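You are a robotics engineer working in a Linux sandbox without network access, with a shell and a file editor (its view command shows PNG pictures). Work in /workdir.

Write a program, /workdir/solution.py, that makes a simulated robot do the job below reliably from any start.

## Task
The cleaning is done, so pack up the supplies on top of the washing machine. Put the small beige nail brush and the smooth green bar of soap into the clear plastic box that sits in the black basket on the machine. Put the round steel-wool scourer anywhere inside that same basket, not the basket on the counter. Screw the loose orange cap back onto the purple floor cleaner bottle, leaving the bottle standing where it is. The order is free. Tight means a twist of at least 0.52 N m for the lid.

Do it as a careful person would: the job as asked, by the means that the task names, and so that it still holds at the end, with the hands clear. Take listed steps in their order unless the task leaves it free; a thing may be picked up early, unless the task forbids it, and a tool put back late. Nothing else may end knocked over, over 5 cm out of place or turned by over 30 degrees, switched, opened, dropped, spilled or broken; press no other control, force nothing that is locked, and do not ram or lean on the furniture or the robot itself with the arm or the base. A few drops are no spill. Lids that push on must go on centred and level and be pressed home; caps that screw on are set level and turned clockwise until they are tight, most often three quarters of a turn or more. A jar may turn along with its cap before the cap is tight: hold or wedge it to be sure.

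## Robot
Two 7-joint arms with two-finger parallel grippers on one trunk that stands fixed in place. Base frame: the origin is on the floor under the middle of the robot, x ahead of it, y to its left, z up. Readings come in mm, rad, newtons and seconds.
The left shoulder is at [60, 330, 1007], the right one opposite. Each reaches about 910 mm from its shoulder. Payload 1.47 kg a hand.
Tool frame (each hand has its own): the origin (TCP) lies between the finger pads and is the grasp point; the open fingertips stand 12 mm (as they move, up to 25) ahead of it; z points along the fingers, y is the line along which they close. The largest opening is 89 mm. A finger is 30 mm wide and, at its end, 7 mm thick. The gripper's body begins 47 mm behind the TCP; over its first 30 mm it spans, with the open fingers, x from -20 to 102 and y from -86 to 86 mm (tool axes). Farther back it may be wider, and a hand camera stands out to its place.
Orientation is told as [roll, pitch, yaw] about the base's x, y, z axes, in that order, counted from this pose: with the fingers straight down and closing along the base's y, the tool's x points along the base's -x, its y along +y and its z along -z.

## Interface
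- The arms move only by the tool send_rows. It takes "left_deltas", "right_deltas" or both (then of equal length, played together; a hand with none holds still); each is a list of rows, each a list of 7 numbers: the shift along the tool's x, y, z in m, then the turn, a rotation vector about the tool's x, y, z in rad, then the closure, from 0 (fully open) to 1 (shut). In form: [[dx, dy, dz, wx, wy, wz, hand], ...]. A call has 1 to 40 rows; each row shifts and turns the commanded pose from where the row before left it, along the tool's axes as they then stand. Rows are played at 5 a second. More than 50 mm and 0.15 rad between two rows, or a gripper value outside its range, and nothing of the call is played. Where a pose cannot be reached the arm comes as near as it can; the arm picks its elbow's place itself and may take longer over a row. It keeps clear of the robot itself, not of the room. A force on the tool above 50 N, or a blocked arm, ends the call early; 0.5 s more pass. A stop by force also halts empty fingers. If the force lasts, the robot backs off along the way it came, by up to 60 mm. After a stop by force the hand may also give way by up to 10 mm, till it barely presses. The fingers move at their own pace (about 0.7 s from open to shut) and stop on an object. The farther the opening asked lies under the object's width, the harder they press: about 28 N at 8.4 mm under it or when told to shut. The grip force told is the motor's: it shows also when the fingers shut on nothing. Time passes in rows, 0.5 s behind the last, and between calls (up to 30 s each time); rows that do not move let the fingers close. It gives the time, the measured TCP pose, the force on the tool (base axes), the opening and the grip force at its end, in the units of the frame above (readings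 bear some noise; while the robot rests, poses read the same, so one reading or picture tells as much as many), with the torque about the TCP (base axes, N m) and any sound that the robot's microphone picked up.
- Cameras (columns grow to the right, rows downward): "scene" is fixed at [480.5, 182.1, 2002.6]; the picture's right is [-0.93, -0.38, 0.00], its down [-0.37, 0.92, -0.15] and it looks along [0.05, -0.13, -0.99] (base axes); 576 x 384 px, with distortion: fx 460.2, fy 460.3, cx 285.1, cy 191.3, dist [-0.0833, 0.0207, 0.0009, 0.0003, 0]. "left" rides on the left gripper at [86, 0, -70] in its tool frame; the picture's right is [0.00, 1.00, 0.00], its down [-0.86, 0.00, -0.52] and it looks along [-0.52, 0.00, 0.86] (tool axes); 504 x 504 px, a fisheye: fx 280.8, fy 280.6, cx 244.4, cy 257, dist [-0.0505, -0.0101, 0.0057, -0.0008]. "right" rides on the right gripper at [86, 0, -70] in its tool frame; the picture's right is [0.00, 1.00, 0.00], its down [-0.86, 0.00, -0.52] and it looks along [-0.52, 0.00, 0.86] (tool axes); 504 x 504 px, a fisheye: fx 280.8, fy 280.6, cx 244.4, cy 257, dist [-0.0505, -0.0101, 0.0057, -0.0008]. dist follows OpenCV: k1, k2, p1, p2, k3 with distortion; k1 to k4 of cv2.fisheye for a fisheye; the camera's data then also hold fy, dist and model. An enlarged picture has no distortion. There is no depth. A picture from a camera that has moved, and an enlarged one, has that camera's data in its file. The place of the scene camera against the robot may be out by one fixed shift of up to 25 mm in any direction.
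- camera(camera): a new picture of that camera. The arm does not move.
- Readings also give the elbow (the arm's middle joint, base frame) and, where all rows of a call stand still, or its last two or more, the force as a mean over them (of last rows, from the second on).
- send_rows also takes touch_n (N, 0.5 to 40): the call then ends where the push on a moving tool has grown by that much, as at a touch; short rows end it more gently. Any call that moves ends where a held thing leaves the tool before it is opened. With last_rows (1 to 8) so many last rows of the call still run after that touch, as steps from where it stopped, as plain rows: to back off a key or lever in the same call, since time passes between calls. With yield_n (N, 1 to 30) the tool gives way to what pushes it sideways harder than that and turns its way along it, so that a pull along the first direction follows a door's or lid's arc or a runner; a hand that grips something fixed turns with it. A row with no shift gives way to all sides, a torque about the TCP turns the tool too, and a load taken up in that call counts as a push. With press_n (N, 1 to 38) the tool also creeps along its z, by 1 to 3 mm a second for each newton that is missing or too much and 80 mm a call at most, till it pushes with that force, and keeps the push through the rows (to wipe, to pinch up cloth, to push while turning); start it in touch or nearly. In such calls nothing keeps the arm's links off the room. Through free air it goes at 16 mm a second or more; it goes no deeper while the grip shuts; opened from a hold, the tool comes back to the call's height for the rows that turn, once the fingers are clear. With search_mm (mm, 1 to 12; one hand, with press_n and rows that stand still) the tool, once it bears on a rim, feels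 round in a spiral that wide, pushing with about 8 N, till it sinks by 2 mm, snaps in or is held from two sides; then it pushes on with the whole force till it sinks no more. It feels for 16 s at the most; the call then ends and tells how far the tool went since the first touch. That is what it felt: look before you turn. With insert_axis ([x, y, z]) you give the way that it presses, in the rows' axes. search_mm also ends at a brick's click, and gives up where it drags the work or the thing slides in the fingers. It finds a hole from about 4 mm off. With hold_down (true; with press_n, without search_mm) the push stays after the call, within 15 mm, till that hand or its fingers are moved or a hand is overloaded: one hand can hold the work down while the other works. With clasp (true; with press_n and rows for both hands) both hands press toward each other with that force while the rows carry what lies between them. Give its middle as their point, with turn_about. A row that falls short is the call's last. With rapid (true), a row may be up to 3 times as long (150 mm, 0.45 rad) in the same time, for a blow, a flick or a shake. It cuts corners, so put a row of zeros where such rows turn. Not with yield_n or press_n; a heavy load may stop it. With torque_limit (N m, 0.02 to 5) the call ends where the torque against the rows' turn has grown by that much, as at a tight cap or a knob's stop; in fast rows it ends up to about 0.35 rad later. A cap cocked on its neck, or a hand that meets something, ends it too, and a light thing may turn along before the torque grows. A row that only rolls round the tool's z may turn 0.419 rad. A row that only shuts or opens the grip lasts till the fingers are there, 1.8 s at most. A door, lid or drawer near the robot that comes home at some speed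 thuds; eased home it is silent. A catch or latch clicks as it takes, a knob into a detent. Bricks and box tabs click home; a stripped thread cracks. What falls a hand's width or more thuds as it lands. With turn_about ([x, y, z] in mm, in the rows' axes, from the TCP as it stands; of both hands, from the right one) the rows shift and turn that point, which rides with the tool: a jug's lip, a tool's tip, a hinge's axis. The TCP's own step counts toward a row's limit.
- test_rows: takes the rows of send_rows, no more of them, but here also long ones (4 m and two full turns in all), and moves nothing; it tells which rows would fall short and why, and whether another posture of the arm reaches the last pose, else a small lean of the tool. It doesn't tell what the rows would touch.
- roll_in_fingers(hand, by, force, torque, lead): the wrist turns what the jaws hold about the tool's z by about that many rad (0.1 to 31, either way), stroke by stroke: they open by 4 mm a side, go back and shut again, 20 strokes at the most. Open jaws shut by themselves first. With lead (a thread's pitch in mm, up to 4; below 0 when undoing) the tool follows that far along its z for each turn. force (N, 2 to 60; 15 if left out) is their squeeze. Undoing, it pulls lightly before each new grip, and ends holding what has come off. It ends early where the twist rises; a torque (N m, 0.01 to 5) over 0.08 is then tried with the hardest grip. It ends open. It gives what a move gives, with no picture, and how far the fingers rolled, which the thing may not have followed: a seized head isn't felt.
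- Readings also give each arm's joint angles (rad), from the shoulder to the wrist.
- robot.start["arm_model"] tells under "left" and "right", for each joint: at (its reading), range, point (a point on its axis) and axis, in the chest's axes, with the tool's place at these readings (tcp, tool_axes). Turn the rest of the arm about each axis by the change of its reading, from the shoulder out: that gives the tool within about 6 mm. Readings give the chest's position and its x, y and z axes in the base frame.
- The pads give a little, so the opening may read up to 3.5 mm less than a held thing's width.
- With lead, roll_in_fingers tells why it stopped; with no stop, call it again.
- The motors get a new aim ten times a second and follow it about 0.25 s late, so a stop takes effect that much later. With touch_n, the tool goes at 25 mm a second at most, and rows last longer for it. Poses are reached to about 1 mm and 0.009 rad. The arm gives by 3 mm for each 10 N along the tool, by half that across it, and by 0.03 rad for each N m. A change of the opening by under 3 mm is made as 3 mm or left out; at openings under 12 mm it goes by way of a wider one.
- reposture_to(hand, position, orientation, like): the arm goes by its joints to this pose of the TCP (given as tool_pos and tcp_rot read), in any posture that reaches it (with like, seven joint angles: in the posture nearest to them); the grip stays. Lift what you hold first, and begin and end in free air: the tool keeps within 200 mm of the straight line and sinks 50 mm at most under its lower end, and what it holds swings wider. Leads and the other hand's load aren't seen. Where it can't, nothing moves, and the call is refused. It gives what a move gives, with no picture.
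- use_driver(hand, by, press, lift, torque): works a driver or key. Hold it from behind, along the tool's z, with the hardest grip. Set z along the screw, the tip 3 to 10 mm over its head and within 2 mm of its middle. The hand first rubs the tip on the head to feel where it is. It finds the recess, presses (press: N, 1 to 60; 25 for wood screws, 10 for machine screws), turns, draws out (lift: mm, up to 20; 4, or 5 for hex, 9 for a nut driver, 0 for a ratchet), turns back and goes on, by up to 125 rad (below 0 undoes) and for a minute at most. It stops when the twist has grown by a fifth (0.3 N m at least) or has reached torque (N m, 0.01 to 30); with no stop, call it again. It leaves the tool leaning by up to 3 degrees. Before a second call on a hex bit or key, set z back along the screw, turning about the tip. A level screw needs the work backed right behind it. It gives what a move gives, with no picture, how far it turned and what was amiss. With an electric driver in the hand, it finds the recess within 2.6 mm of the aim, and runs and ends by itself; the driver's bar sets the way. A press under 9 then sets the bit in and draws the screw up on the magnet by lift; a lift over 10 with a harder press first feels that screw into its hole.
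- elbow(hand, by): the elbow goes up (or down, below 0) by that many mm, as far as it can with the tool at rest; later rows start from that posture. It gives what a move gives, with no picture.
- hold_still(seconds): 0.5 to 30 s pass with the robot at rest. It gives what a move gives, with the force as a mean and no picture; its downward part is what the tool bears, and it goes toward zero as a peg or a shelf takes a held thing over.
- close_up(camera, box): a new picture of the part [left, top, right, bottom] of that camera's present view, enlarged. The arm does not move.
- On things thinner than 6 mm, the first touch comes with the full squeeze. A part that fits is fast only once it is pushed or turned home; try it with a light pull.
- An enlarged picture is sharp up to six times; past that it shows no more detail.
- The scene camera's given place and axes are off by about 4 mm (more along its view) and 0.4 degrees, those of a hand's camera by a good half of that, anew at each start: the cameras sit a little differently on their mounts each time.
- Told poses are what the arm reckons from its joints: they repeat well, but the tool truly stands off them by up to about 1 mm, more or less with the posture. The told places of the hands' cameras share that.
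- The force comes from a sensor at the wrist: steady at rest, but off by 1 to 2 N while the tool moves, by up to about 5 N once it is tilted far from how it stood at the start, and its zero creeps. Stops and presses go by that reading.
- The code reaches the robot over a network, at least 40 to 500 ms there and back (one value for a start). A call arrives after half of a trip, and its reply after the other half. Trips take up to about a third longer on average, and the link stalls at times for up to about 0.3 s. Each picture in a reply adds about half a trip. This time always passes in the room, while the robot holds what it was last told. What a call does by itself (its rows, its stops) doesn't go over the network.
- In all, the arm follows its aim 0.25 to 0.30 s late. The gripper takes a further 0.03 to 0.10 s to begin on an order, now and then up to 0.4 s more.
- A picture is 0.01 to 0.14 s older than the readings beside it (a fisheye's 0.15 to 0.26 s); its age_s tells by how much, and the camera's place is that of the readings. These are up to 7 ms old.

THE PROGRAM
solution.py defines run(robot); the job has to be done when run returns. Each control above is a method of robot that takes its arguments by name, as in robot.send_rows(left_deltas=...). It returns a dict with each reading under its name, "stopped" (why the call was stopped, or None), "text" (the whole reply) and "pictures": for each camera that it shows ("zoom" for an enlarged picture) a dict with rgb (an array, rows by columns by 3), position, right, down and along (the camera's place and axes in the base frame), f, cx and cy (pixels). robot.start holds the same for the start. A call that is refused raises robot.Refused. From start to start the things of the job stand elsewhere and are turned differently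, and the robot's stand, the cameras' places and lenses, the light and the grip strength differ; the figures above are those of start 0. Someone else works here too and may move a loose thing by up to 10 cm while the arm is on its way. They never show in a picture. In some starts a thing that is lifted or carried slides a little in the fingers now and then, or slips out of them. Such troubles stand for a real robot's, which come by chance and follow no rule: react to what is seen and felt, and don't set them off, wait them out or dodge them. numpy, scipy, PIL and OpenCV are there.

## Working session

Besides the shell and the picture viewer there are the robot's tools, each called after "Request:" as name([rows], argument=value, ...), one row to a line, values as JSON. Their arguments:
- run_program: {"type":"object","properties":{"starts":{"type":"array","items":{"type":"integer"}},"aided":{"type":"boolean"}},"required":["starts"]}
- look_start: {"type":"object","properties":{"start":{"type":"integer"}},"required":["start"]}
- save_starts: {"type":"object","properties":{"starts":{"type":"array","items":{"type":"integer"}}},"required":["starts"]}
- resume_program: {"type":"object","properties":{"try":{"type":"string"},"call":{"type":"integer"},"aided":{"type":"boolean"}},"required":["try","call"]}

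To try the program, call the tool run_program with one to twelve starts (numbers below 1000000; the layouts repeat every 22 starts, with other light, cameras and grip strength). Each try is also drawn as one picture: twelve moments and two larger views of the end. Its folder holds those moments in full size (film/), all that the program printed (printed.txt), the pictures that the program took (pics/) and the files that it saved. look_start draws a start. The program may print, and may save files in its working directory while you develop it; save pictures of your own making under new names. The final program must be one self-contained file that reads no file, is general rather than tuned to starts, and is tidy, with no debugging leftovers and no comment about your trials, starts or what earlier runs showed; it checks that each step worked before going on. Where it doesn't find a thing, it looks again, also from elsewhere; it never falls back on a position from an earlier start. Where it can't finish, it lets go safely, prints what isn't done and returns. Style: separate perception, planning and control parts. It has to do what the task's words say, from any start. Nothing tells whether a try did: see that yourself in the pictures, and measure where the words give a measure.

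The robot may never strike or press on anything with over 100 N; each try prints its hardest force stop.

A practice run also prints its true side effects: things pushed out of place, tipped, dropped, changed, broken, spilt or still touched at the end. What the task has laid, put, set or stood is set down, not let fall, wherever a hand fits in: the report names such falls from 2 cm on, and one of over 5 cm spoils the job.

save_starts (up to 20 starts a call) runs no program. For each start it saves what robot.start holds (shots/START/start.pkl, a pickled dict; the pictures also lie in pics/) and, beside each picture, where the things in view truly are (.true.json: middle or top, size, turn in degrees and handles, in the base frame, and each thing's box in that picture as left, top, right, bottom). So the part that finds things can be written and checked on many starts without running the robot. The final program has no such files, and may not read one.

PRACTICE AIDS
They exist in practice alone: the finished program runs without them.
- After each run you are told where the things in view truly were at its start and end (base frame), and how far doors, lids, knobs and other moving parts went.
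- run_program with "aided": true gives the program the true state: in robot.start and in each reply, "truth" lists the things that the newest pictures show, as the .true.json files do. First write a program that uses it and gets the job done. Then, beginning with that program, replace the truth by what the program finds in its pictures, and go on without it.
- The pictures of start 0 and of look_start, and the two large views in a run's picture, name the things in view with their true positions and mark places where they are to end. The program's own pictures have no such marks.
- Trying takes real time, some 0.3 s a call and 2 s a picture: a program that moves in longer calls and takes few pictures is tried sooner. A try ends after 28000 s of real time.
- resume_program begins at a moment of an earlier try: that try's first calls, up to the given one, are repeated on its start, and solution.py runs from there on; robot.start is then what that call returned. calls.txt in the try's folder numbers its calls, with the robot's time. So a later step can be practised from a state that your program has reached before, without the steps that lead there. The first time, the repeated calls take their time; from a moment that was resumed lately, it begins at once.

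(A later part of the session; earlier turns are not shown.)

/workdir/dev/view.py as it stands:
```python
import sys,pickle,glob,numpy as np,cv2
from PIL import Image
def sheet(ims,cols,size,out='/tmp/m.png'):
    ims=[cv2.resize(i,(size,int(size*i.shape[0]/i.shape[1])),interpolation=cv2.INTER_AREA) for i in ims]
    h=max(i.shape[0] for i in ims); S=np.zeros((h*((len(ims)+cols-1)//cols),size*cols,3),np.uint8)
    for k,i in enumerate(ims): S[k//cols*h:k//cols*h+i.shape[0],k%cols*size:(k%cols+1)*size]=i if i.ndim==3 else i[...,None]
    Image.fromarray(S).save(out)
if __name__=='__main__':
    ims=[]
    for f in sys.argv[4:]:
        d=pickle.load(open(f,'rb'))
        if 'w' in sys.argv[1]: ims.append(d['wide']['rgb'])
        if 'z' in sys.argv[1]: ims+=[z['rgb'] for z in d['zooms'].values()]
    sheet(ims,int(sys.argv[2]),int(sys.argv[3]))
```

Request:
run_program(starts=[1000,1001,1002,1003,1004,1005,1006,1007,1008,1009,1010,1011])

```text
start 1000: the program ran to its end; ended at 242 s after 163 calls; force stops 0; side effects: none; picture: runs/025_start1000/film.png
truly, at the start (base frame, mm): nail brush middle [690.0, -160.0, 867.0], turned 90.0 degrees; clear box top [680.0, 279.0, 858.0], turned 102.0 degrees; bar of soap middle [439.0, -162.0, 867.0], turned 92.0 degrees; steel scourer middle [400.0, -29.0, 869.0], turned 154.0 degrees; spare basket middle [704.0, 282.0, 923.0], turned 102.0 degrees; cleaner bottle middle [394.0, 241.0, 975.0], turned 0.0 degrees; lid middle [400.0, 110.0, 862.0], turned 0.0 degrees
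truly, at the end (base frame, mm): nail brush middle [677.0, 316.0, 875.0], turned -125.0 degrees; bar of soap middle [689.0, 241.0, 873.0], turned -170.0 degrees; steel scourer middle [686.0, 252.0, 905.0], turned 59.0 degrees; spare basket middle [704.0, 282.0, 923.0], turned 102.0 degrees; cleaner bottle middle [395.0, 239.0, 974.0], turned 5.0 degrees; lid middle [395.0, 239.0, 1090.0], turned 103.0 degrees; laundry soap block middle [322.0, 681.0, 1382.0], turned 3.0 degrees; old coir scourer middle [75.0, 584.0, 1364.0]; first louvre pane middle [175.0, 638.0, 1424.0], turned to 0.0 degrees (shut 0.0, open 55.0); second louvre pane middle [175.0, 638.0, 1492.0], turned to 0.0 degrees (shut 0.0, open 55.0)
truly, parts that move: washer power button slides from 0 (shut) to 2 (open) mm: -0 at the start, -0 to -0 on the way, -0 at the end; washer start button slides from 0 (shut) to 2 (open) mm: -0 at the start, -0 to -0 on the way, -0 at the end; washing machine lid turns from 0 (shut) to 98 (open) degrees: -0 at the start, -0 to -0 on the way, -0 at the end; first louvre pane turns from 0 (shut) to 55 (open) degrees: 0 at the start, 0 to 0 on the way, 0 at the end; second louvre pane turns from 0 (shut) to 55 (open) degrees: 0 at the start, 0 to 0 on the way, 0 at the end
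The cap is screwed on with 0.75 N m.
All is packed, and the cap is tight.

start 1001: the program ran to its end; ended at 389 s after 293 calls; force stops 0; side effects: none; picture: runs/025_start1001/film.png
truly, at the start (base frame, mm): nail brush middle [690.0, -210.0, 867.0], turned 90.0 degrees; clear box top [835.0, 210.0, 858.0], turned -96.0 degrees; bar of soap middle [439.0, -211.0, 868.0], turned 92.0 degrees; steel scourer middle [383.0, -28.0, 867.0], turned 84.0 degrees; spare basket middle [810.0, 215.0, 923.0], turned -96.0 degrees; cleaner bottle middle [394.0, 190.0, 975.0], turned 0.0 degrees; washer power button middle [388.0, -102.0, 850.0], slid to -0.0 (shut 0.0, open 2.0); first louvre pane middle [175.0, 588.0, 1424.0], turned to 0.0 degrees (shut 0.0, open 55.0); washer start button middle [407.0, -137.0, 850.0], slid to -0.0 (shut 0.0, open 2.0); lid middle [400.0, 60.0, 862.0], turned 0.0 degrees
truly, at the end (base frame, mm): nail brush middle [831.0, 164.0, 875.0], turned 144.0 degrees; clear box top [835.0, 209.0, 858.0], turned -96.0 degrees; bar of soap middle [844.0, 255.0, 873.0], turned -168.0 degrees; steel scourer middle [853.0, 211.0, 891.0], turned -94.0 degrees; spare basket middle [810.0, 215.0, 923.0], turned -96.0 degrees; cleaner bottle middle [397.0, 186.0, 974.0], turned 9.0 degrees; lid middle [397.0, 186.0, 1090.0], turned -168.0 degrees; laundry soap block middle [322.0, 631.0, 1382.0], turned 3.0 degrees; first louvre pane middle [175.0, 588.0, 1424.0], turned to 0.0 degrees (shut 0.0, open 55.0); second louvre pane middle [175.0, 588.0, 1492.0], turned to 0.0 degrees (shut 0.0, open 55.0)
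truly, parts that move: washer power button slides from 0 (shut) to 2 (open) mm: -0 at the start, -0 to -0 on the way, -0 at the end; first louvre pane turns from 0 (shut) to 55 (open) degrees: 0 at the start, 0 to 0 on the way, 0 at the end; washer start button slides from 0 (shut) to 2 (open) mm: -0 at the start, -0 to -0 on the way, -0 at the end; washing machine lid turns from 0 (shut) to 98 (open) degrees: -0 at the start, -0 to -0 on the way, -0 at the end; second louvre pane turns from 0 (shut) to 55 (open) degrees: 0 at the start, 0 to 0 on the way, 0 at the end
The cap is screwed on with 0.81 N m.
Trouble: the scourer is not in the basket
Trouble: the fingers did not get hold of the scourer
Trouble: the fingers did not get hold of the scourer
Trouble: the fingers did not get hold of the scourer
Trouble: the fingers did not get hold of the scourer
Trouble: the fingers did not get hold of the scourer
Trouble: the fingers did not get hold of the scourer
Trouble: the fingers did not get hold of the scourer
Not done: the scourer is not in the basket

start 1002: the program ran to its end; ended at 302 s after 207 calls; force stops 0; side effects: none; picture: runs/025_start1002/film.png
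truly, at the start (base frame, mm): nail brush middle [740.0, -160.0, 867.0], turned 90.0 degrees; clear box top [759.0, 187.0, 858.0], turned 18.0 degrees; bar of soap middle [489.0, -161.0, 867.0], turned 92.0 degrees; steel scourer middle [452.0, 13.0, 867.0], turned 109.0 degrees; spare basket middle [765.0, 164.0, 923.0], turned 18.0 degrees; cleaner bottle middle [444.0, 209.0, 975.0], turned -3.0 degrees; lid middle [450.0, 110.0, 862.0], turned 0.0 degrees
truly, at the end (base frame, mm): nail brush middle [721.0, 172.0, 875.0], turned 148.0 degrees; clear box top [759.0, 187.0, 858.0], turned 18.0 degrees; bar of soap middle [801.0, 201.0, 873.0], turned 138.0 degrees; steel scourer middle [786.0, 195.0, 903.0], turned -76.0 degrees; spare basket middle [765.0, 164.0, 923.0], turned 18.0 degrees; cleaner bottle middle [444.0, 206.0, 974.0], turned -3.0 degrees; lid middle [444.0, 206.0, 1090.0], turned -80.0 degrees
truly, parts that move: washer power button slides from 0 (shut) to 2 (open) mm: -0 at the start, -0 to -0 on the way, -0 at the end; washer start button slides from 0 (shut) to 2 (open) mm: -0 at the start, -0 to -0 on the way, -0 at the end; washing machine lid turns from 0 (shut) to 98 (open) degrees: -0 at the start, -0 to -0 on the way, -0 at the end; first louvre pane turns from 0 (shut) to 55 (open) degrees: 0 at the start, 0 to 0 on the way, 0 at the end; second louvre pane turns from 0 (shut) to 55 (open) degrees: 0 at the start, 0 to 0 on the way, 0 at the end
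The cap is screwed on with 0.83 N m.
Trouble: stopped in row 5 (left hand): the held thing left the tool; the commanded pose is now the measured one
All is packed, and the cap is tight.

start 1003: the program ran to its end; ended at 283 s after 181 calls; force stops 0; side effects: none; picture: runs/025_start1003/film.png
truly, at the start (base frame, mm): nail brush middle [690.0, -210.0, 867.0], turned 90.0 degrees; clear box top [739.0, 241.0, 858.0], turned 108.0 degrees; bar of soap middle [439.0, -211.0, 867.0], turned 92.0 degrees; steel scourer middle [410.0, -33.0, 867.0], turned 0.0 degrees; spare basket middle [762.0, 247.0, 923.0], turned 108.0 degrees; cleaner bottle middle [394.0, 190.0, 975.0], turned 0.0 degrees; lid middle [400.0, 60.0, 862.0], turned 0.0 degrees; washer power button middle [388.0, -102.0, 850.0], slid to -0.0 (shut 0.0, open 2.0); washer start button middle [407.0, -137.0, 850.0], slid to -0.0 (shut 0.0, open 2.0)
truly, at the end (base frame, mm): nail brush middle [751.0, 200.0, 875.0], turned 169.0 degrees; clear box top [739.0, 241.0, 858.0], turned 108.0 degrees; bar of soap middle [730.0, 282.0, 873.0], turned -132.0 degrees; steel scourer middle [734.0, 264.0, 903.0], turned -145.0 degrees; spare basket middle [762.0, 247.0, 923.0], turned 108.0 degrees; cleaner bottle middle [395.0, 189.0, 974.0], turned 5.0 degrees; lid middle [395.0, 189.0, 1090.0], turned 168.0 degrees
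truly, parts that move: washer power button slides from 0 (shut) to 2 (open) mm: -0 at the start, -0 to -0 on the way, -0 at the end; washer start button slides from 0 (shut) to 2 (open) mm: -0 at the start, -0 to -0 on the way, -0 at the end; washing machine lid turns from 0 (shut) to 98 (open) degrees: -0 at the start, -0 to -0 on the way, -0 at the end
The cap is screwed on with 0.79 N m.
Trouble: stopped in row 7 (left hand): the held thing left the tool; the commanded pose is now the measured one
All is packed, and the cap is tight.

start 1004: the program ran to its end; ended at 308 s after 153 calls; force stops 0; side effects: none; picture: runs/025_start1004/film.png
truly, at the start (base frame, mm): nail brush middle [690.0, -210.0, 867.0], turned 90.0 degrees; clear box top [615.0, 129.0, 858.0], turned 86.0 degrees; bar of soap middle [439.0, -212.0, 867.0], turned 92.0 degrees; steel scourer middle [401.0, -54.0, 867.0], turned -119.0 degrees; spare basket middle [639.0, 125.0, 923.0], turned 86.0 degrees; cleaner bottle middle [394.0, 190.0, 975.0], turned 0.0 degrees; lid middle [400.0, 60.0, 862.0], turned 0.0 degrees; washer power button middle [388.0, -102.0, 850.0], slid to -0.0 (shut 0.0, open 2.0); washer start button middle [407.0, -137.0, 850.0], slid to -0.0 (shut 0.0, open 2.0); clear plastic box middle [615.0, 129.0, 887.0], turned 86.0 degrees
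truly, at the end (base frame, mm): nail brush middle [620.0, 166.0, 875.0], turned -143.0 degrees; clear box top [615.0, 129.0, 858.0], turned 86.0 degrees; bar of soap middle [614.0, 90.0, 873.0], turned -3.0 degrees; steel scourer middle [613.0, 105.0, 906.0], turned -169.0 degrees; spare basket middle [639.0, 125.0, 923.0], turned 86.0 degrees; cleaner bottle middle [395.0, 187.0, 974.0], turned 7.0 degrees; lid middle [395.0, 187.0, 1090.0], turned 163.0 degrees
truly, parts that move: washer power button slides from 0 (shut) to 2 (open) mm: -0 at the start, -0 to -0 on the way, -0 at the end; washer start button slides from 0 (shut) to 2 (open) mm: -0 at the start, -0 to -0 on the way, -0 at the end; washing machine lid turns from 0 (shut) to 98 (open) degrees: -0 at the start, -0 to -0 on the way, -0 at the end; first louvre pane turns from 0 (shut) to 55 (open) degrees: 0 at the start, 0 to 0 on the way, 0 at the end; second louvre pane turns from 0 (shut) to 55 (open) degrees: 0 at the start, 0 to 0 on the way, 0 at the end
The cap is screwed on with 0.76 N m.
All is packed, and the cap is tight.

start 1005: the program ran to its end; ended at 310 s after 167 calls; force stops 0; side effects: none; picture: runs/025_start1005/film.png
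truly, at the start (base frame, mm): nail brush middle [690.0, -210.0, 867.0], turned 90.0 degrees; clear box top [695.0, 133.0, 858.0], turned 63.0 degrees; bar of soap middle [439.0, -211.0, 868.0], turned 92.0 degrees; steel scourer middle [412.0, -87.0, 869.0], turned 8.0 degrees; spare basket middle [716.0, 121.0, 923.0], turned 63.0 degrees; cleaner bottle middle [411.0, 195.0, 974.0], turned -79.0 degrees; lid middle [400.0, 60.0, 862.0], turned 0.0 degrees; washer power button middle [388.0, -102.0, 850.0], slid to -0.0 (shut 0.0, open 2.0); washer start button middle [407.0, -137.0, 850.0], slid to -0.0 (shut 0.0, open 2.0)
truly, at the end (base frame, mm): nail brush middle [681.0, 105.0, 875.0], turned -163.0 degrees; bar of soap middle [719.0, 164.0, 873.0], turned -177.0 degrees; steel scourer middle [707.0, 154.0, 907.0], turned 75.0 degrees; spare basket middle [716.0, 121.0, 923.0], turned 63.0 degrees; cleaner bottle middle [411.0, 195.0, 974.0], turned -80.0 degrees; lid middle [411.0, 195.0, 1090.0], turned 173.0 degrees
truly, parts that move: washer power button slides from 0 (shut) to 2 (open) mm: -0 at the start, -0 to -0 on the way, -0 at the end; washer start button slides from 0 (shut) to 2 (open) mm: -0 at the start, -0 to -0 on the way, -0 at the end; washing machine lid turns from 0 (shut) to 98 (open) degrees: -0 at the start, -0 to -0 on the way, -0 at the end; first louvre pane turns from 0 (shut) to 55 (open) degrees: 0 at the start, 0 to 0 on the way, 0 at the end; second louvre pane turns from 0 (shut) to 55 (open) degrees: 0 at the start, 0 to 0 on the way, 0 at the end; louvre lever turns from 0 (shut) to 55 (open) degrees: 0 at the start, 0 to 0 on the way, 0 at the end
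The cap is screwed on with 0.77 N m.
All is packed, and the cap is tight.

start 1006: the program ran to its end; ended at 299 s after 182 calls; force stops 0; side effects: none; picture: runs/025_start1006/film.png
truly, at the start (base frame, mm): nail brush middle [740.0, -210.0, 867.0], turned 90.0 degrees; clear box top [760.0, 127.0, 858.0], turned -47.0 degrees; bar of soap middle [489.0, -212.0, 867.0], turned 92.0 degrees; steel scourer middle [450.0, -72.0, 869.0], turned -81.0 degrees; spare basket middle [741.0, 112.0, 923.0], turned -47.0 degrees; cleaner bottle middle [444.0, 190.0, 975.0], turned 0.0 degrees; washer power button middle [438.0, -102.0, 850.0], slid to -0.0 (shut 0.0, open 2.0); washer start button middle [457.0, -137.0, 850.0], slid to -0.0 (shut 0.0, open 2.0); lid middle [450.0, 60.0, 862.0], turned 0.0 degrees; spare checked cloth middle [646.0, 37.0, 933.0], its own corners [[571.0, 109.0, 861.0], [709.0, -36.0, 859.0], [728.0, -22.0, 894.0], [594.0, 130.0, 895.0]], 17% lying open
truly, at the end (base frame, mm): nail brush middle [790.0, 100.0, 875.0], turned 179.0 degrees; bar of soap middle [737.0, 159.0, 873.0], turned -123.0 degrees; steel scourer middle [742.0, 145.0, 904.0], turned 126.0 degrees; spare basket middle [741.0, 112.0, 923.0], turned -47.0 degrees; cleaner bottle middle [446.0, 187.0, 974.0], turned -1.0 degrees; lid middle [446.0, 187.0, 1090.0], turned 144.0 degrees; first louvre pane middle [225.0, 588.0, 1424.0], turned to 0.0 degrees (shut 0.0, open 55.0); second louvre pane middle [225.0, 588.0, 1492.0], turned to 0.0 degrees (shut 0.0, open 55.0)
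truly, parts that move: washer power button slides from 0 (shut) to 2 (open) mm: -0 at the start, -0 to -0 on the way, -0 at the end; washer start button slides from 0 (shut) to 2 (open) mm: -0 at the start, -0 to -0 on the way, -0 at the end; washing machine lid turns from 0 (shut) to 98 (open) degrees: -0 at the start, -0 to -0 on the way, -0 at the end; washer water valve turns from 0 (shut) to 90 (open) degrees: -0 at the start, -0 to -0 on the way, -0 at the end; first louvre pane turns from 0 (shut) to 55 (open) degrees: 0 at the start, 0 to 0 on the way, 0 at the end; second louvre pane turns from 0 (shut) to 55 (open) degrees: 0 at the start, 0 to 0 on the way, 0 at the end
The cap is screwed on with 0.75 N m.
All is packed, and the cap is tight.

start 1007: the program ran to its end; ended at 324 s after 211 calls; force stops 0; side effects: none; picture: runs/025_start1007/film.png
truly, at the start (base frame, mm): nail brush middle [740.0, -210.0, 867.0], turned 90.0 degrees; clear box top [759.0, 124.0, 858.0], turned -26.0 degrees; bar of soap middle [489.0, -211.0, 868.0], turned 92.0 degrees; steel scourer middle [452.0, -70.0, 869.0], turned 171.0 degrees; spare basket middle [746.0, 103.0, 923.0], turned -26.0 degrees; cleaner bottle middle [451.0, 159.0, 974.0], turned 120.0 degrees; washer power button middle [438.0, -102.0, 850.0], slid to -0.0 (shut 0.0, open 2.0); washer start button middle [457.0, -137.0, 850.0], slid to -0.0 (shut 0.0, open 2.0); lid middle [450.0, 60.0, 862.0], turned 0.0 degrees
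truly, at the end (base frame, mm): nail brush middle [722.0, 146.0, 875.0], turned -126.0 degrees; clear box top [759.0, 124.0, 858.0], turned -26.0 degrees; bar of soap middle [799.0, 103.0, 873.0], turned -150.0 degrees; steel scourer middle [779.0, 115.0, 902.0], turned -156.0 degrees; spare basket middle [746.0, 103.0, 923.0], turned -26.0 degrees; cleaner bottle middle [451.0, 159.0, 974.0], turned 118.0 degrees; lid middle [451.0, 159.0, 1090.0], turned 107.0 degrees; first louvre pane middle [225.0, 588.0, 1424.0], turned to 0.0 degrees (shut 0.0, open 55.0)
truly, parts that move: washer power button slides from 0 (shut) to 2 (open) mm: -0 at the start, -0 to -0 on the way, -0 at the end; washer start button slides from 0 (shut) to 2 (open) mm: -0 at the start, -0 to -0 on the way, -0 at the end; washing machine lid turns from 0 (shut) to 98 (open) degrees: -0 at the start, -0 to -0 on the way, -0 at the end; glass spray trigger turns from 0 (shut) to 20 (open) degrees: -0 at the start, -0 to -0 on the way, -0 at the end; first louvre pane turns from 0 (shut) to 55 (open) degrees: 0 at the start, 0 to 0 on the way, 0 at the end; second louvre pane turns from 0 (shut) to 55 (open) degrees: 0 at the start, 0 to 0 on the way, 0 at the end; louvre lever turns from 0 (shut) to 55 (open) degrees: 0 at the start, 0 to 0 on the way, 0 at the end; fourth louvre pane turns from 0 (shut) to 55 (open) degrees: 0 at the start, 0 to 0 on the way, 0 at the end
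Trouble: the left arm finds no way
The cap is screwed on with 0.76 N m.
All is packed, and the cap is tight.

start 1008: the program ran to its end; ended at 307 s after 186 calls; force stops 0; side effects: none; picture: runs/025_start1008/film.png
truly, at the start (base frame, mm): nail brush middle [790.0, -160.0, 867.0], turned 90.0 degrees; clear box top [790.0, 186.0, 858.0], turned 47.0 degrees; bar of soap middle [539.0, -161.0, 868.0], turned 92.0 degrees; steel scourer middle [504.0, -11.0, 867.0], turned 104.0 degrees; spare basket middle [806.0, 168.0, 923.0], turned 47.0 degrees; cleaner bottle middle [512.0, 271.0, 974.0], turned -94.0 degrees; washer power button middle [488.0, -52.0, 850.0], slid to -0.0 (shut 0.0, open 2.0); washer start button middle [507.0, -87.0, 850.0], slid to -0.0 (shut 0.0, open 2.0); lid middle [500.0, 110.0, 862.0], turned 0.0 degrees
truly, at the end (base frame, mm): nail brush middle [770.0, 152.0, 875.0], turned -166.0 degrees; clear box top [790.0, 184.0, 858.0], turned 47.0 degrees; bar of soap middle [822.0, 219.0, 873.0], turned 167.0 degrees; steel scourer middle [814.0, 204.0, 905.0], turned 3.0 degrees; spare basket middle [806.0, 168.0, 923.0], turned 47.0 degrees; cleaner bottle middle [514.0, 271.0, 974.0], turned -94.0 degrees; lid middle [514.0, 271.0, 1090.0], turned -126.0 degrees; first louvre pane middle [275.0, 638.0, 1424.0], turned to 0.0 degrees (shut 0.0, open 55.0); second louvre pane middle [275.0, 638.0, 1492.0], turned to 0.0 degrees (shut 0.0, open 55.0); laundry soap block middle [422.0, 681.0, 1382.0], turned 3.0 degrees
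truly, parts that move: washer power button slides from 0 (shut) to 2 (open) mm: -0 at the start, -0 to -0 on the way, -0 at the end; washer start button slides from 0 (shut) to 2 (open) mm: -0 at the start, -0 to -0 on the way, -0 at the end; washing machine lid turns from 0 (shut) to 98 (open) degrees: -0 at the start, -0 to -0 on the way, -0 at the end; first louvre pane turns from 0 (shut) to 55 (open) degrees: 0 at the start, 0 to 0 on the way, 0 at the end; second louvre pane turns from 0 (shut) to 55 (open) degrees: 0 at the start, 0 to 0 on the way, 0 at the end; louvre lever turns from 0 (shut) to 55 (open) degrees: 0 at the start, 0 to 0 on the way, 0 at the end
The cap is screwed on with 0.80 N m.
All is packed, and the cap is tight.

start 1009: the program ran to its end; ended at 612 s after 433 calls; force stops 0; side effects: soap was dropped, not set down; bar of soap was let fall 14 cm into its place; picture: runs/025_start1009/film.png
truly, at the start (base frame, mm): nail brush middle [740.0, -210.0, 867.0], turned 90.0 degrees; clear box top [773.0, 97.0, 858.0], turned -10.0 degrees; bar of soap middle [489.0, -212.0, 867.0], turned 92.0 degrees; steel scourer middle [456.0, -50.0, 867.0], turned -140.0 degrees; spare basket middle [767.0, 74.0, 923.0], turned -10.0 degrees; cleaner bottle middle [444.0, 190.0, 975.0], turned 0.0 degrees; washer power button middle [438.0, -102.0, 850.0], slid to -0.0 (shut 0.0, open 2.0); washer start button middle [457.0, -137.0, 850.0], slid to -0.0 (shut 0.0, open 2.0); lid middle [450.0, 60.0, 862.0], turned 0.0 degrees
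truly, at the end (base frame, mm): nail brush middle [748.0, -207.0, 867.0], turned 91.0 degrees; clear box top [773.0, 97.0, 858.0], turned -10.0 degrees; bar of soap middle [750.0, -182.0, 899.0], turned 117.0 degrees; steel scourer middle [776.0, 97.0, 875.0], turned 159.0 degrees; spare basket middle [767.0, 74.0, 923.0], turned -10.0 degrees; cleaner bottle middle [444.0, 190.0, 974.0], turned 1.0 degrees; lid middle [444.0, 190.0, 1090.0], turned 85.0 degrees; first louvre pane middle [225.0, 588.0, 1424.0], turned to 0.0 degrees (shut 0.0, open 55.0)
truly, parts that move: washer power button slides from 0 (shut) to 2 (open) mm: -0 at the start, -0 to -0 on the way, -0 at the end; washer start button slides from 0 (shut) to 2 (open) mm: -0 at the start, -0 to -0 on the way, -0 at the end; washing machine lid turns from 0 (shut) to 98 (open) degrees: -0 at the start, -0 to -0 on the way, -0 at the end; first louvre pane turns from 0 (shut) to 55 (open) degrees: 0 at the start, 0 to 0 on the way, 0 at the end; second louvre pane turns from 0 (shut) to 55 (open) degrees: 0 at the start, 0 to 0 on the way, 0 at the end
The cap is screwed on with 0.79 N m.
Trouble: stopped (left hand): the held thing left the tool; the commanded pose is now the measured one
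Trouble: neither hand can take the soap
Trouble: neither hand can take the soap
Trouble: neither hand can take the soap
Trouble: the brush is no longer there
Trouble: the brush is no longer there
Trouble: the brush cannot be found
Trouble: the brush is no longer there
Trouble: the soap is no longer there
Trouble: the soap is no longer there
Trouble: the soap is no longer there
Trouble: the soap is no longer there
Trouble: the brush is no longer there
Trouble: the brush is no longer there
Trouble: the brush is no longer there
Trouble: the brush cannot be found
Not done: the soap is not in the box; the nail brush is not in the box

start 1010: the program ran to its end; ended at 305 s after 184 calls; force stops 0; side effects: none; picture: runs/025_start1010/film.png
truly, at the start (base frame, mm): nail brush middle [740.0, -210.0, 867.0], turned 90.0 degrees; clear box top [787.0, 125.0, 858.0], turned -59.0 degrees; bar of soap middle [489.0, -211.0, 868.0], turned 92.0 degrees; steel scourer middle [452.0, -51.0, 867.0], turned -96.0 degrees; spare basket middle [766.0, 115.0, 923.0], turned -59.0 degrees; cleaner bottle middle [443.0, 206.0, 974.0], turned 87.0 degrees; washer power button middle [438.0, -102.0, 850.0], slid to -0.0 (shut 0.0, open 2.0); washer start button middle [457.0, -137.0, 850.0], slid to -0.0 (shut 0.0, open 2.0); lid middle [450.0, 60.0, 862.0], turned 0.0 degrees; spare checked cloth middle [656.0, 61.0, 933.0], its own corners [[599.0, 148.0, 861.0], [703.0, -23.0, 859.0], [724.0, -14.0, 894.0], [625.0, 164.0, 895.0]], 17% lying open; first louvre pane middle [225.0, 588.0, 1424.0], turned to 0.0 degrees (shut 0.0, open 55.0)
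truly, at the end (base frame, mm): nail brush middle [806.0, 95.0, 875.0], turned -164.0 degrees; bar of soap middle [768.0, 156.0, 873.0], turned -150.0 degrees; steel scourer middle [778.0, 142.0, 903.0], turned -152.0 degrees; spare basket middle [766.0, 115.0, 923.0], turned -59.0 degrees; cleaner bottle middle [444.0, 206.0, 974.0], turned 87.0 degrees; lid middle [444.0, 206.0, 1090.0], turned 160.0 degrees; first louvre pane middle [225.0, 588.0, 1424.0], turned to 0.0 degrees (shut 0.0, open 55.0); second louvre pane middle [225.0, 588.0, 1492.0], turned to 0.0 degrees (shut 0.0, open 55.0)
truly, parts that move: washer power button slides from 0 (shut) to 2 (open) mm: -0 at the start, -0 to -0 on the way, -0 at the end; washer start button slides from 0 (shut) to 2 (open) mm: -0 at the start, -0 to -0 on the way, -0 at the end; first louvre pane turns from 0 (shut) to 55 (open) degrees: 0 at the start, 0 to 0 on the way, 0 at the end; washing machine lid turns from 0 (shut) to 98 (open) degrees: -0 at the start, -0 to -0 on the way, -0 at the end; second louvre pane turns from 0 (shut) to 55 (open) degrees: 0 at the start, 0 to 0 on the way, 0 at the end; louvre lever turns from 0 (shut) to 55 (open) degrees: 0 at the start, 0 to 0 on the way, 0 at the end; fourth louvre pane turns from 0 (shut) to 55 (open) degrees: 0 at the start, 0 to 0 on the way, 0 at the end; washer water valve turns from 0 (shut) to 90 (open) degrees: -0 at the start, -0 to -0 on the way, -0 at the end
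The cap is screwed on with 0.80 N m.
All is packed, and the cap is tight.

start 1011: the program ran to its end; ended at 297 s after 194 calls; force stops 0; side effects: none; picture: runs/025_start1011/film.png
truly, at the start (base frame, mm): nail brush middle [446.0, -672.0, 867.0], turned 45.0 degrees; clear box top [693.0, -467.0, 858.0], turned 155.0 degrees; bar of soap middle [267.0, -495.0, 867.0], turned 47.0 degrees; steel scourer middle [366.0, -355.0, 867.0], turned 55.0 degrees; spare basket middle [705.0, -446.0, 923.0], turned 155.0 degrees; cleaner bottle middle [520.0, -179.0, 975.0], turned -45.0 degrees; lid middle [431.0, -276.0, 862.0], turned -45.0 degrees; first louvre pane middle [645.0, 257.0, 1424.0], turned to 0.0 degrees (shut 0.0, open 55.0)
truly, at the end (base frame, mm): nail brush middle [728.0, -485.0, 875.0], turned 110.0 degrees; clear box top [694.0, -466.0, 858.0], turned 155.0 degrees; bar of soap middle [658.0, -450.0, 873.0], turned 65.0 degrees; steel scourer middle [671.0, -457.0, 905.0], turned -60.0 degrees; spare basket middle [705.0, -446.0, 923.0], turned 155.0 degrees; cleaner bottle middle [518.0, -180.0, 974.0], turned -46.0 degrees; old coir scourer middle [537.0, 289.0, 1364.0]; first louvre pane middle [645.0, 257.0, 1424.0], turned to 0.0 degrees (shut 0.0, open 55.0)
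truly, parts that move: first louvre pane turns from 0 (shut) to 55 (open) degrees: 0 at the start, 0 to 0 on the way, 0 at the end; washer power button slides from 0 (shut) to 2 (open) mm: -0 at the start, -0 to -0 on the way, -0 at the end; washer start button slides from 0 (shut) to 2 (open) mm: -0 at the start, -0 to -0 on the way, -0 at the end; washing machine lid turns from 0 (shut) to 98 (open) degrees: -0 at the start, -0 to -0 on the way, -0 at the end; washer water valve turns from 0 (shut) to 90 (open) degrees: -0 at the start, -0 to -0 on the way, -0 at the end
The cap is screwed on with 0.80 N m.
Trouble: stopped (right hand): the held thing left the tool; the commanded pose is now the measured one
Trouble: stopped in row 6 (right hand): the held thing left the tool; the commanded pose is now the measured one
All is packed, and the cap is tight.
```

View /workdir/runs/025_start1009/film.png

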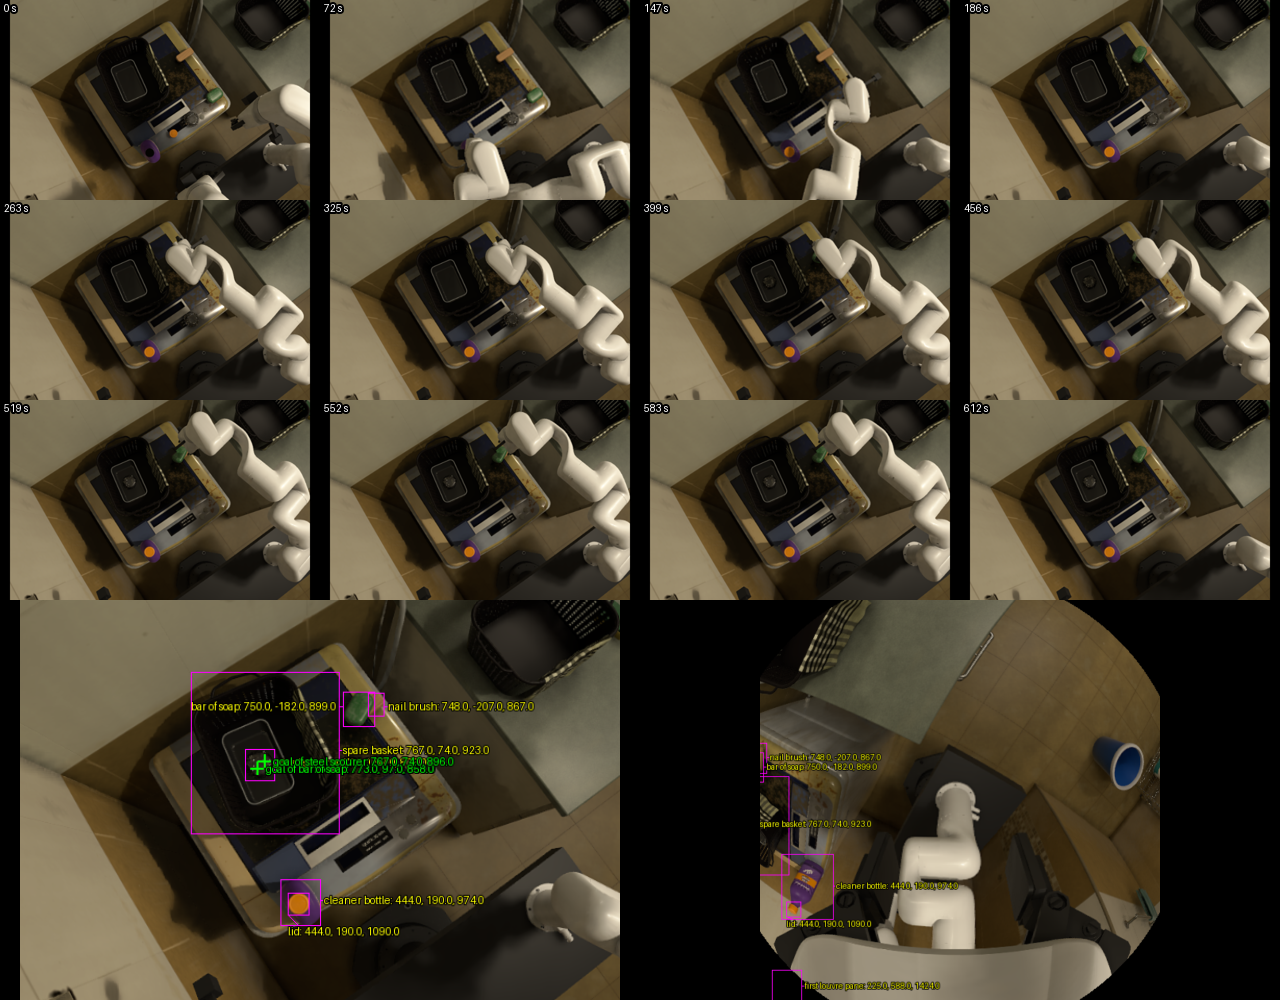

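```bash
cd /workdir; ls runs/025_start1009 runs/025_start1009/film; sed -n 55,100p runs/025_start1009/calls.txt | cut -c1-200
```

```text
runs/025_start1009:
calls.txt
film
film.png
pics
printed.txt
solution.py

runs/025_start1009/film:
00_0s.png
01_72s.png
02_147s.png
03_186s.png
04_263s.png
05_325s.png
06_399s.png
07_456s.png
08_519s.png
09_552s.png
10_583s.png
11_612s.png
55 86.2 s send_rows
56 88.1 s send_rows
57 89.7 s send_rows
58 91.1 s send_rows
59 94.5 s send_rows
60 96.1 s send_rows
61 97.3 s send_rows
62 99.2 s send_rows
63 101.0 s send_rows
64 102.8 s send_rows
65 104.7 s send_rows
66 106.5 s send_rows
67 108.3 s send_rows
68 111.7 s send_rows
69 113.3 s send_rows
70 114.5 s send_rows
71 116.4 s send_rows
72 118.2 s send_rows
73 119.7 s send_rows
74 121.1 s send_rows
75 122.2 s send_rows
76 123.8 s send_rows
77 125.6 s send_rows
78 127.6 s send_rows
79 129.8 s send_rows
80 130.1 s camera
81 135.4 s reposture_to
82 138.2 s reposture_to
83 140.2 s reposture_to
84 141.9 s reposture_to
85 145.3 s reposture_to
86 146.8 s reposture_to
87 147.1 s camera
88 147.6 s close_up
89 150.2 s send_rows
90 152.0 s send_rows
91 152.2 s camera
92 152.7 s close_up
93 153.8 s send_rows
94 156.7 s send_rows
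95 158.3 s send_rows
96 161.1 s send_rows
97 163.4 s reposture_to
98 165.2 s hold_still
99 165.4 s camera
100 166.0 s close_up
```

```bash
cd /workdir && for d in runs/01[89]* runs/02[0-3]*; do awk -v d=$d '/^(PICK|PLACE|HOLD_B|SEAT)/{s=$0} /left the tool/&&/#/{print substr(d,6), s, $3,$4,$5,$6,$7,$8,$9}' $d/log.txt; done | cut -c1-110; ls runs | grep -c "^0\(18\|19\|2[0-3]\)"; ls runs/025_start1001/pics | grep png | tail -75 | tr '\n' ' '; cat dev/cases.py dev/pics.py
```

```text
018_start101 HOLD_BOTTLE left send_r l {'torque_limit': 0.25} [ 385.6 132.1
018_start103 HOLD_BOTTLE left send_r l {'torque_limit': 0.25} [ 412.1 181.3
018_start103 PICK left brush -20 send_r l [ 670.3 -203.9 946.9] w
018_start104 HOLD_BOTTLE left send_r l {'torque_limit': 0.25} [ 439.7 186.4
018_start104 PICK left soap -20 send_r l [ 489.7 -208.3 985.8] w
018_start106 HOLD_BOTTLE left send_r l {'torque_limit': 0.25} [ 472.2 238.4
020_start110 PICK left brush -30 send_r l [ 685. -150.3 933.4] w
020_start112 PICK left scourer 10 send_r l [458.7 -32.6 943.4] w 43.6
020_start121 PICK left brush -30 send_r l [ 675.3 -202.7 994.6] w
020_start121 PLACE left  repost l [ 737. -149.4 1133.8] w
021_start112 PICK left soap -20 send_r l [ 488. -205.9 962.9] w
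021_start116 PICK right brush 0 send_r r [ 736. -209.6 942.1] w
021_start119 PICK left cap 10 send_r l [498.9 57.1 952.3] w 26.6
022_start131 PLACE right  repost r [ 613.3 -515.6 1101.8] w
022_start131 PICK right brush 10 send_r r [ 654.4 -620.4 961.2] w
022_start139 PICK left brush -30 send_r l [ 675.1 -199.8 946.6] w
023_start139 PICK left brush -30 send_r l [ 675. -198.5 932.7] w
023_start139 PLACE left  repost l [ 679.7 -119.8 1247.3] w
023_start150 PICK left soap -10 send_r l [ 541.3 -161.5 930.2] w
023_start150 PICK right brush -40 send_r r [671. -30.7 953.9] w 24.1
57
162_zoom.png 166_left.png 167_zoom.png 176_left.png 178_left.png 184_left.png 185_zoom.png 186_zoom.png 187_zoom.png 188_zoom.png 189_zoom.png 190_zoom.png 191_zoom.png 192_zoom.png 193_zoom.png 194_zoom.png 195_zoom.png 196_zoom.png 197_zoom.png 198_scene.png 199_zoom.png 200_zoom.png 201_zoom.png 202_zoom.png 203_zoom.png 204_zoom.png 205_zoom.png 206_zoom.png 207_zoom.png 208_zoom.png 209_zoom.png 210_zoom.png 211_zoom.png 213_scene.png 214_zoom.png 217_left.png 218_zoom.png 221_left.png 222_zoom.png 231_scene.png 232_zoom.png 234_left.png 235_zoom.png 237_left.png 238_zoom.png 247_scene.png 248_zoom.png 250_left.png 251_zoom.png 253_left.png 254_zoom.png 263_scene.png 264_zoom.png 266_left.png 267_zoom.png 269_left.png 270_zoom.png 279_scene.png 280_zoom.png 282_left.png 283_zoom.png 285_left.png 286_zoom.png 295_scene.png 296_zoom.png 298_left.png 299_zoom.png 301_left.png 302_zoom.png 311_scene.png 312_zoom.png 314_left.png 315_zoom.png 317_left.png 318_zoom.png """cases(name): pictures of runs that show a thing lying on the machine, with truth -> list of dicts (cached)"""
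from d16 import *
TN={'soap':'bar of soap','brush':'nail brush','scourer':'steel scourer','cap':'lid'}
def run_cases(run):
    f='/tmp/rc_%s.pkl'%run
    if not os.path.exists(f):
        e=run_eyes(run); P=pictures(run); out=[]
        for n,m in P.items():
            c=e.cameras[m['k']['camera']]
            out.append(dict(run=run,n=n,c=m['c'],cam=c.name,file=m['file'],tint=c.tint,shift=c.shift,truth={t['name']:t for t in m['truth'] or []},machine=vars(e.world.machine)))
        pickle.dump(out,open(f,'wb'))
    return pickle.load(open(f,'rb'))
def all_cases(pat='0[12][0-9]'):
    out=[]
    for d in sorted(glob.glob('/workdir/runs/'+pat+'_*')):
        if os.path.exists(d+'/moves.pkl'):
            try: out+=run_cases(d.split('/')[-1])
            except AssertionError: pass
    return out
def view_of(c): return View(load(c['file']),c['shift'],c['tint'])
def lying(c,name):
    t=c['truth'].get(TN[name])
    if t and t['centre'][2]<871: return Place(t['centre'][0],t['centre'][1],np.radians(t['yaw']))
def aimed(c,p):
    j=json.load(open(c['file'][:-3]+'json')); d=unit(p.point(0,0,862)-j['position'])
    u=j['f']*np.array([d@j['right'],d@j['down']])/(d@j['along'])+(j['cx'],j['cy'])
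    from PIL import Image
    return d@j['along']>0 and np.abs(u/Image.open(c['file']).size-.5).max()<.2
"""pics.py run cols size n1 n2 ... : sheet of the pictures taken at these calls"""
import sys,glob,json,pickle,numpy as np,cv2; sys.path.insert(0,'/workdir/dev')
from PIL import Image
from view import sheet
def pictures(run):
    """call number -> meta with a loader"""
    run=sorted(glob.glob('/workdir/runs/*'+run))[-1]; M=pickle.load(open(run+'/meta.pkl','rb'))
    fs=sorted((f for f in glob.glob(run+'/pics/*.png') if '/000_' not in f),key=lambda f:int(f.split('/')[-1].split('_')[0]))
    assert len(fs)==len(M),(len(fs),len(M))
    for m,f in zip(M,fs): m['file']=f
    return {m['n']:m for m in M}
def load(f):
    f=f['file'] if isinstance(f,dict) else f
    return dict(json.load(open(f[:-3]+'json')),rgb=np.array(Image.open(f).convert('RGB')))
if __name__=='__main__':
    P=pictures(sys.argv[1]); ims=[]
    for n in sys.argv[4:]:
        I=np.uint8(255*(load(P[int(n)])['rgb']/255.)**.7); cv2.putText(I,n,(5,25),0,.8,(0,255,255),2); ims.append(I)
    sheet(ims,int(sys.argv[2]),int(sys.argv[3]))
```

View /workdir/runs/025_start1011/film.png

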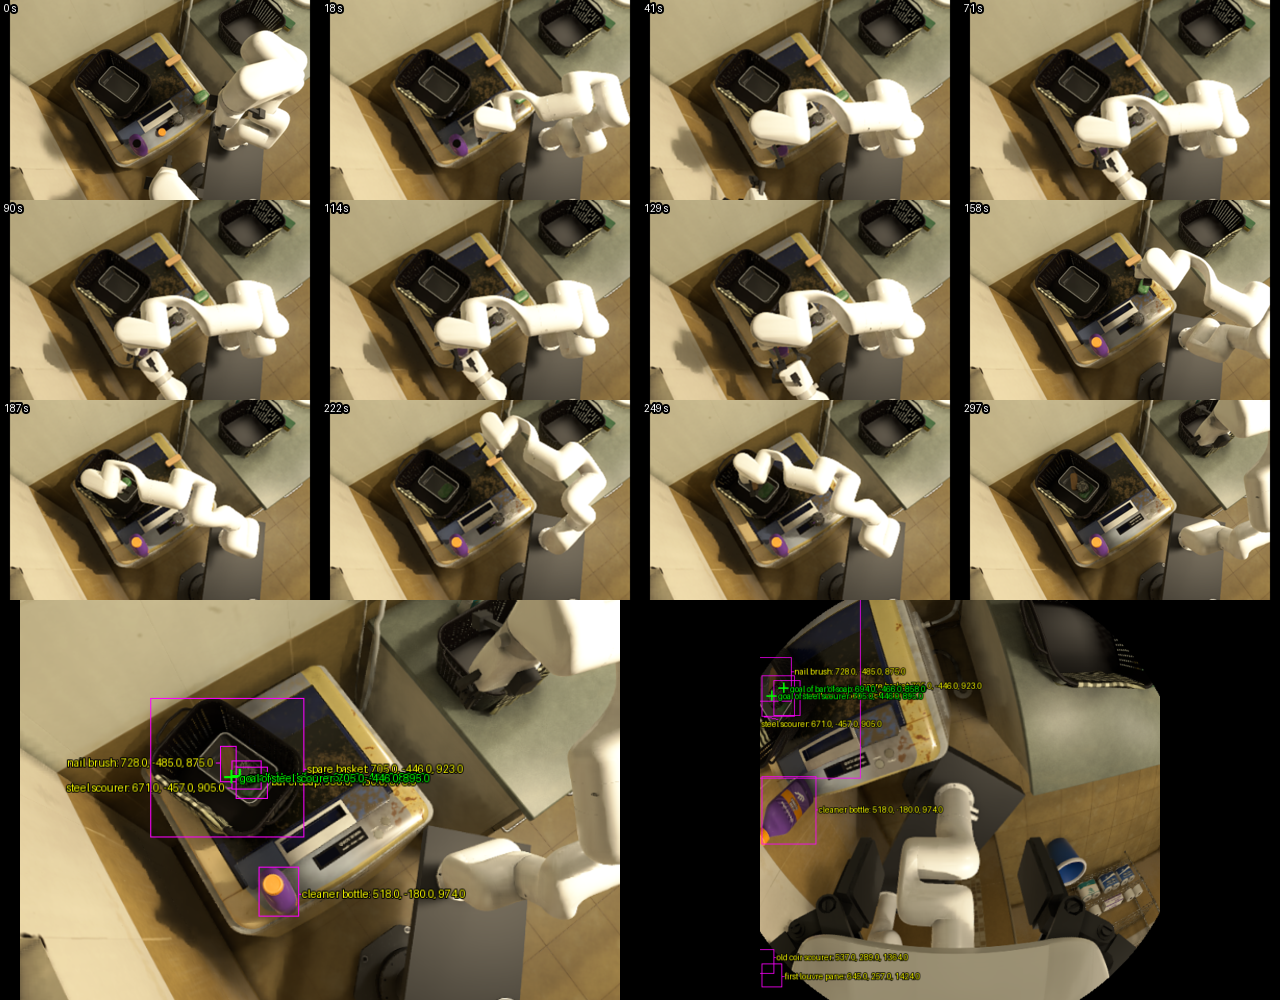

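```bash
cd /workdir && cat dev/view.py | head -30; python3 - <<'E'
import sys; sys.path.insert(0,'dev')
import numpy as np,cv2
from PIL import Image
from view import sheet
ims=[]
for n in '184_left 185_zoom 186_zoom 187_zoom 192_zoom 198_scene 199_zoom 200_zoom 211_zoom 217_left 218_zoom 222_zoom'.split():
    I=np.uint8(255*(np.array(Image.open(f'runs/025_start1001/pics/{n}.png').convert('RGB'))/255.)**.7); cv2.putText(I,n,(5,25),0,.8,(0,255,255),2); ims.append(I)
sheet(ims,4,360)
E
```

```text
import sys,pickle,glob,numpy as np,cv2
from PIL import Image
def sheet(ims,cols,size,out='/tmp/m.png'):
    ims=[cv2.resize(i,(size,int(size*i.shape[0]/i.shape[1])),interpolation=cv2.INTER_AREA) for i in ims]
    h=max(i.shape[0] for i in ims); S=np.zeros((h*((len(ims)+cols-1)//cols),size*cols,3),np.uint8)
    for k,i in enumerate(ims): S[k//cols*h:k//cols*h+i.shape[0],k%cols*size:(k%cols+1)*size]=i if i.ndim==3 else i[...,None]
    Image.fromarray(S).save(out)
if __name__=='__main__':
    ims=[]
    for f in sys.argv[4:]:
        d=pickle.load(open(f,'rb'))
        if 'w' in sys.argv[1]: ims.append(d['wide']['rgb'])
        if 'z' in sys.argv[1]: ims+=[z['rgb'] for z in d['zooms'].values()]
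    sheet(ims,int(sys.argv[2]),int(sys.argv[3]))
```

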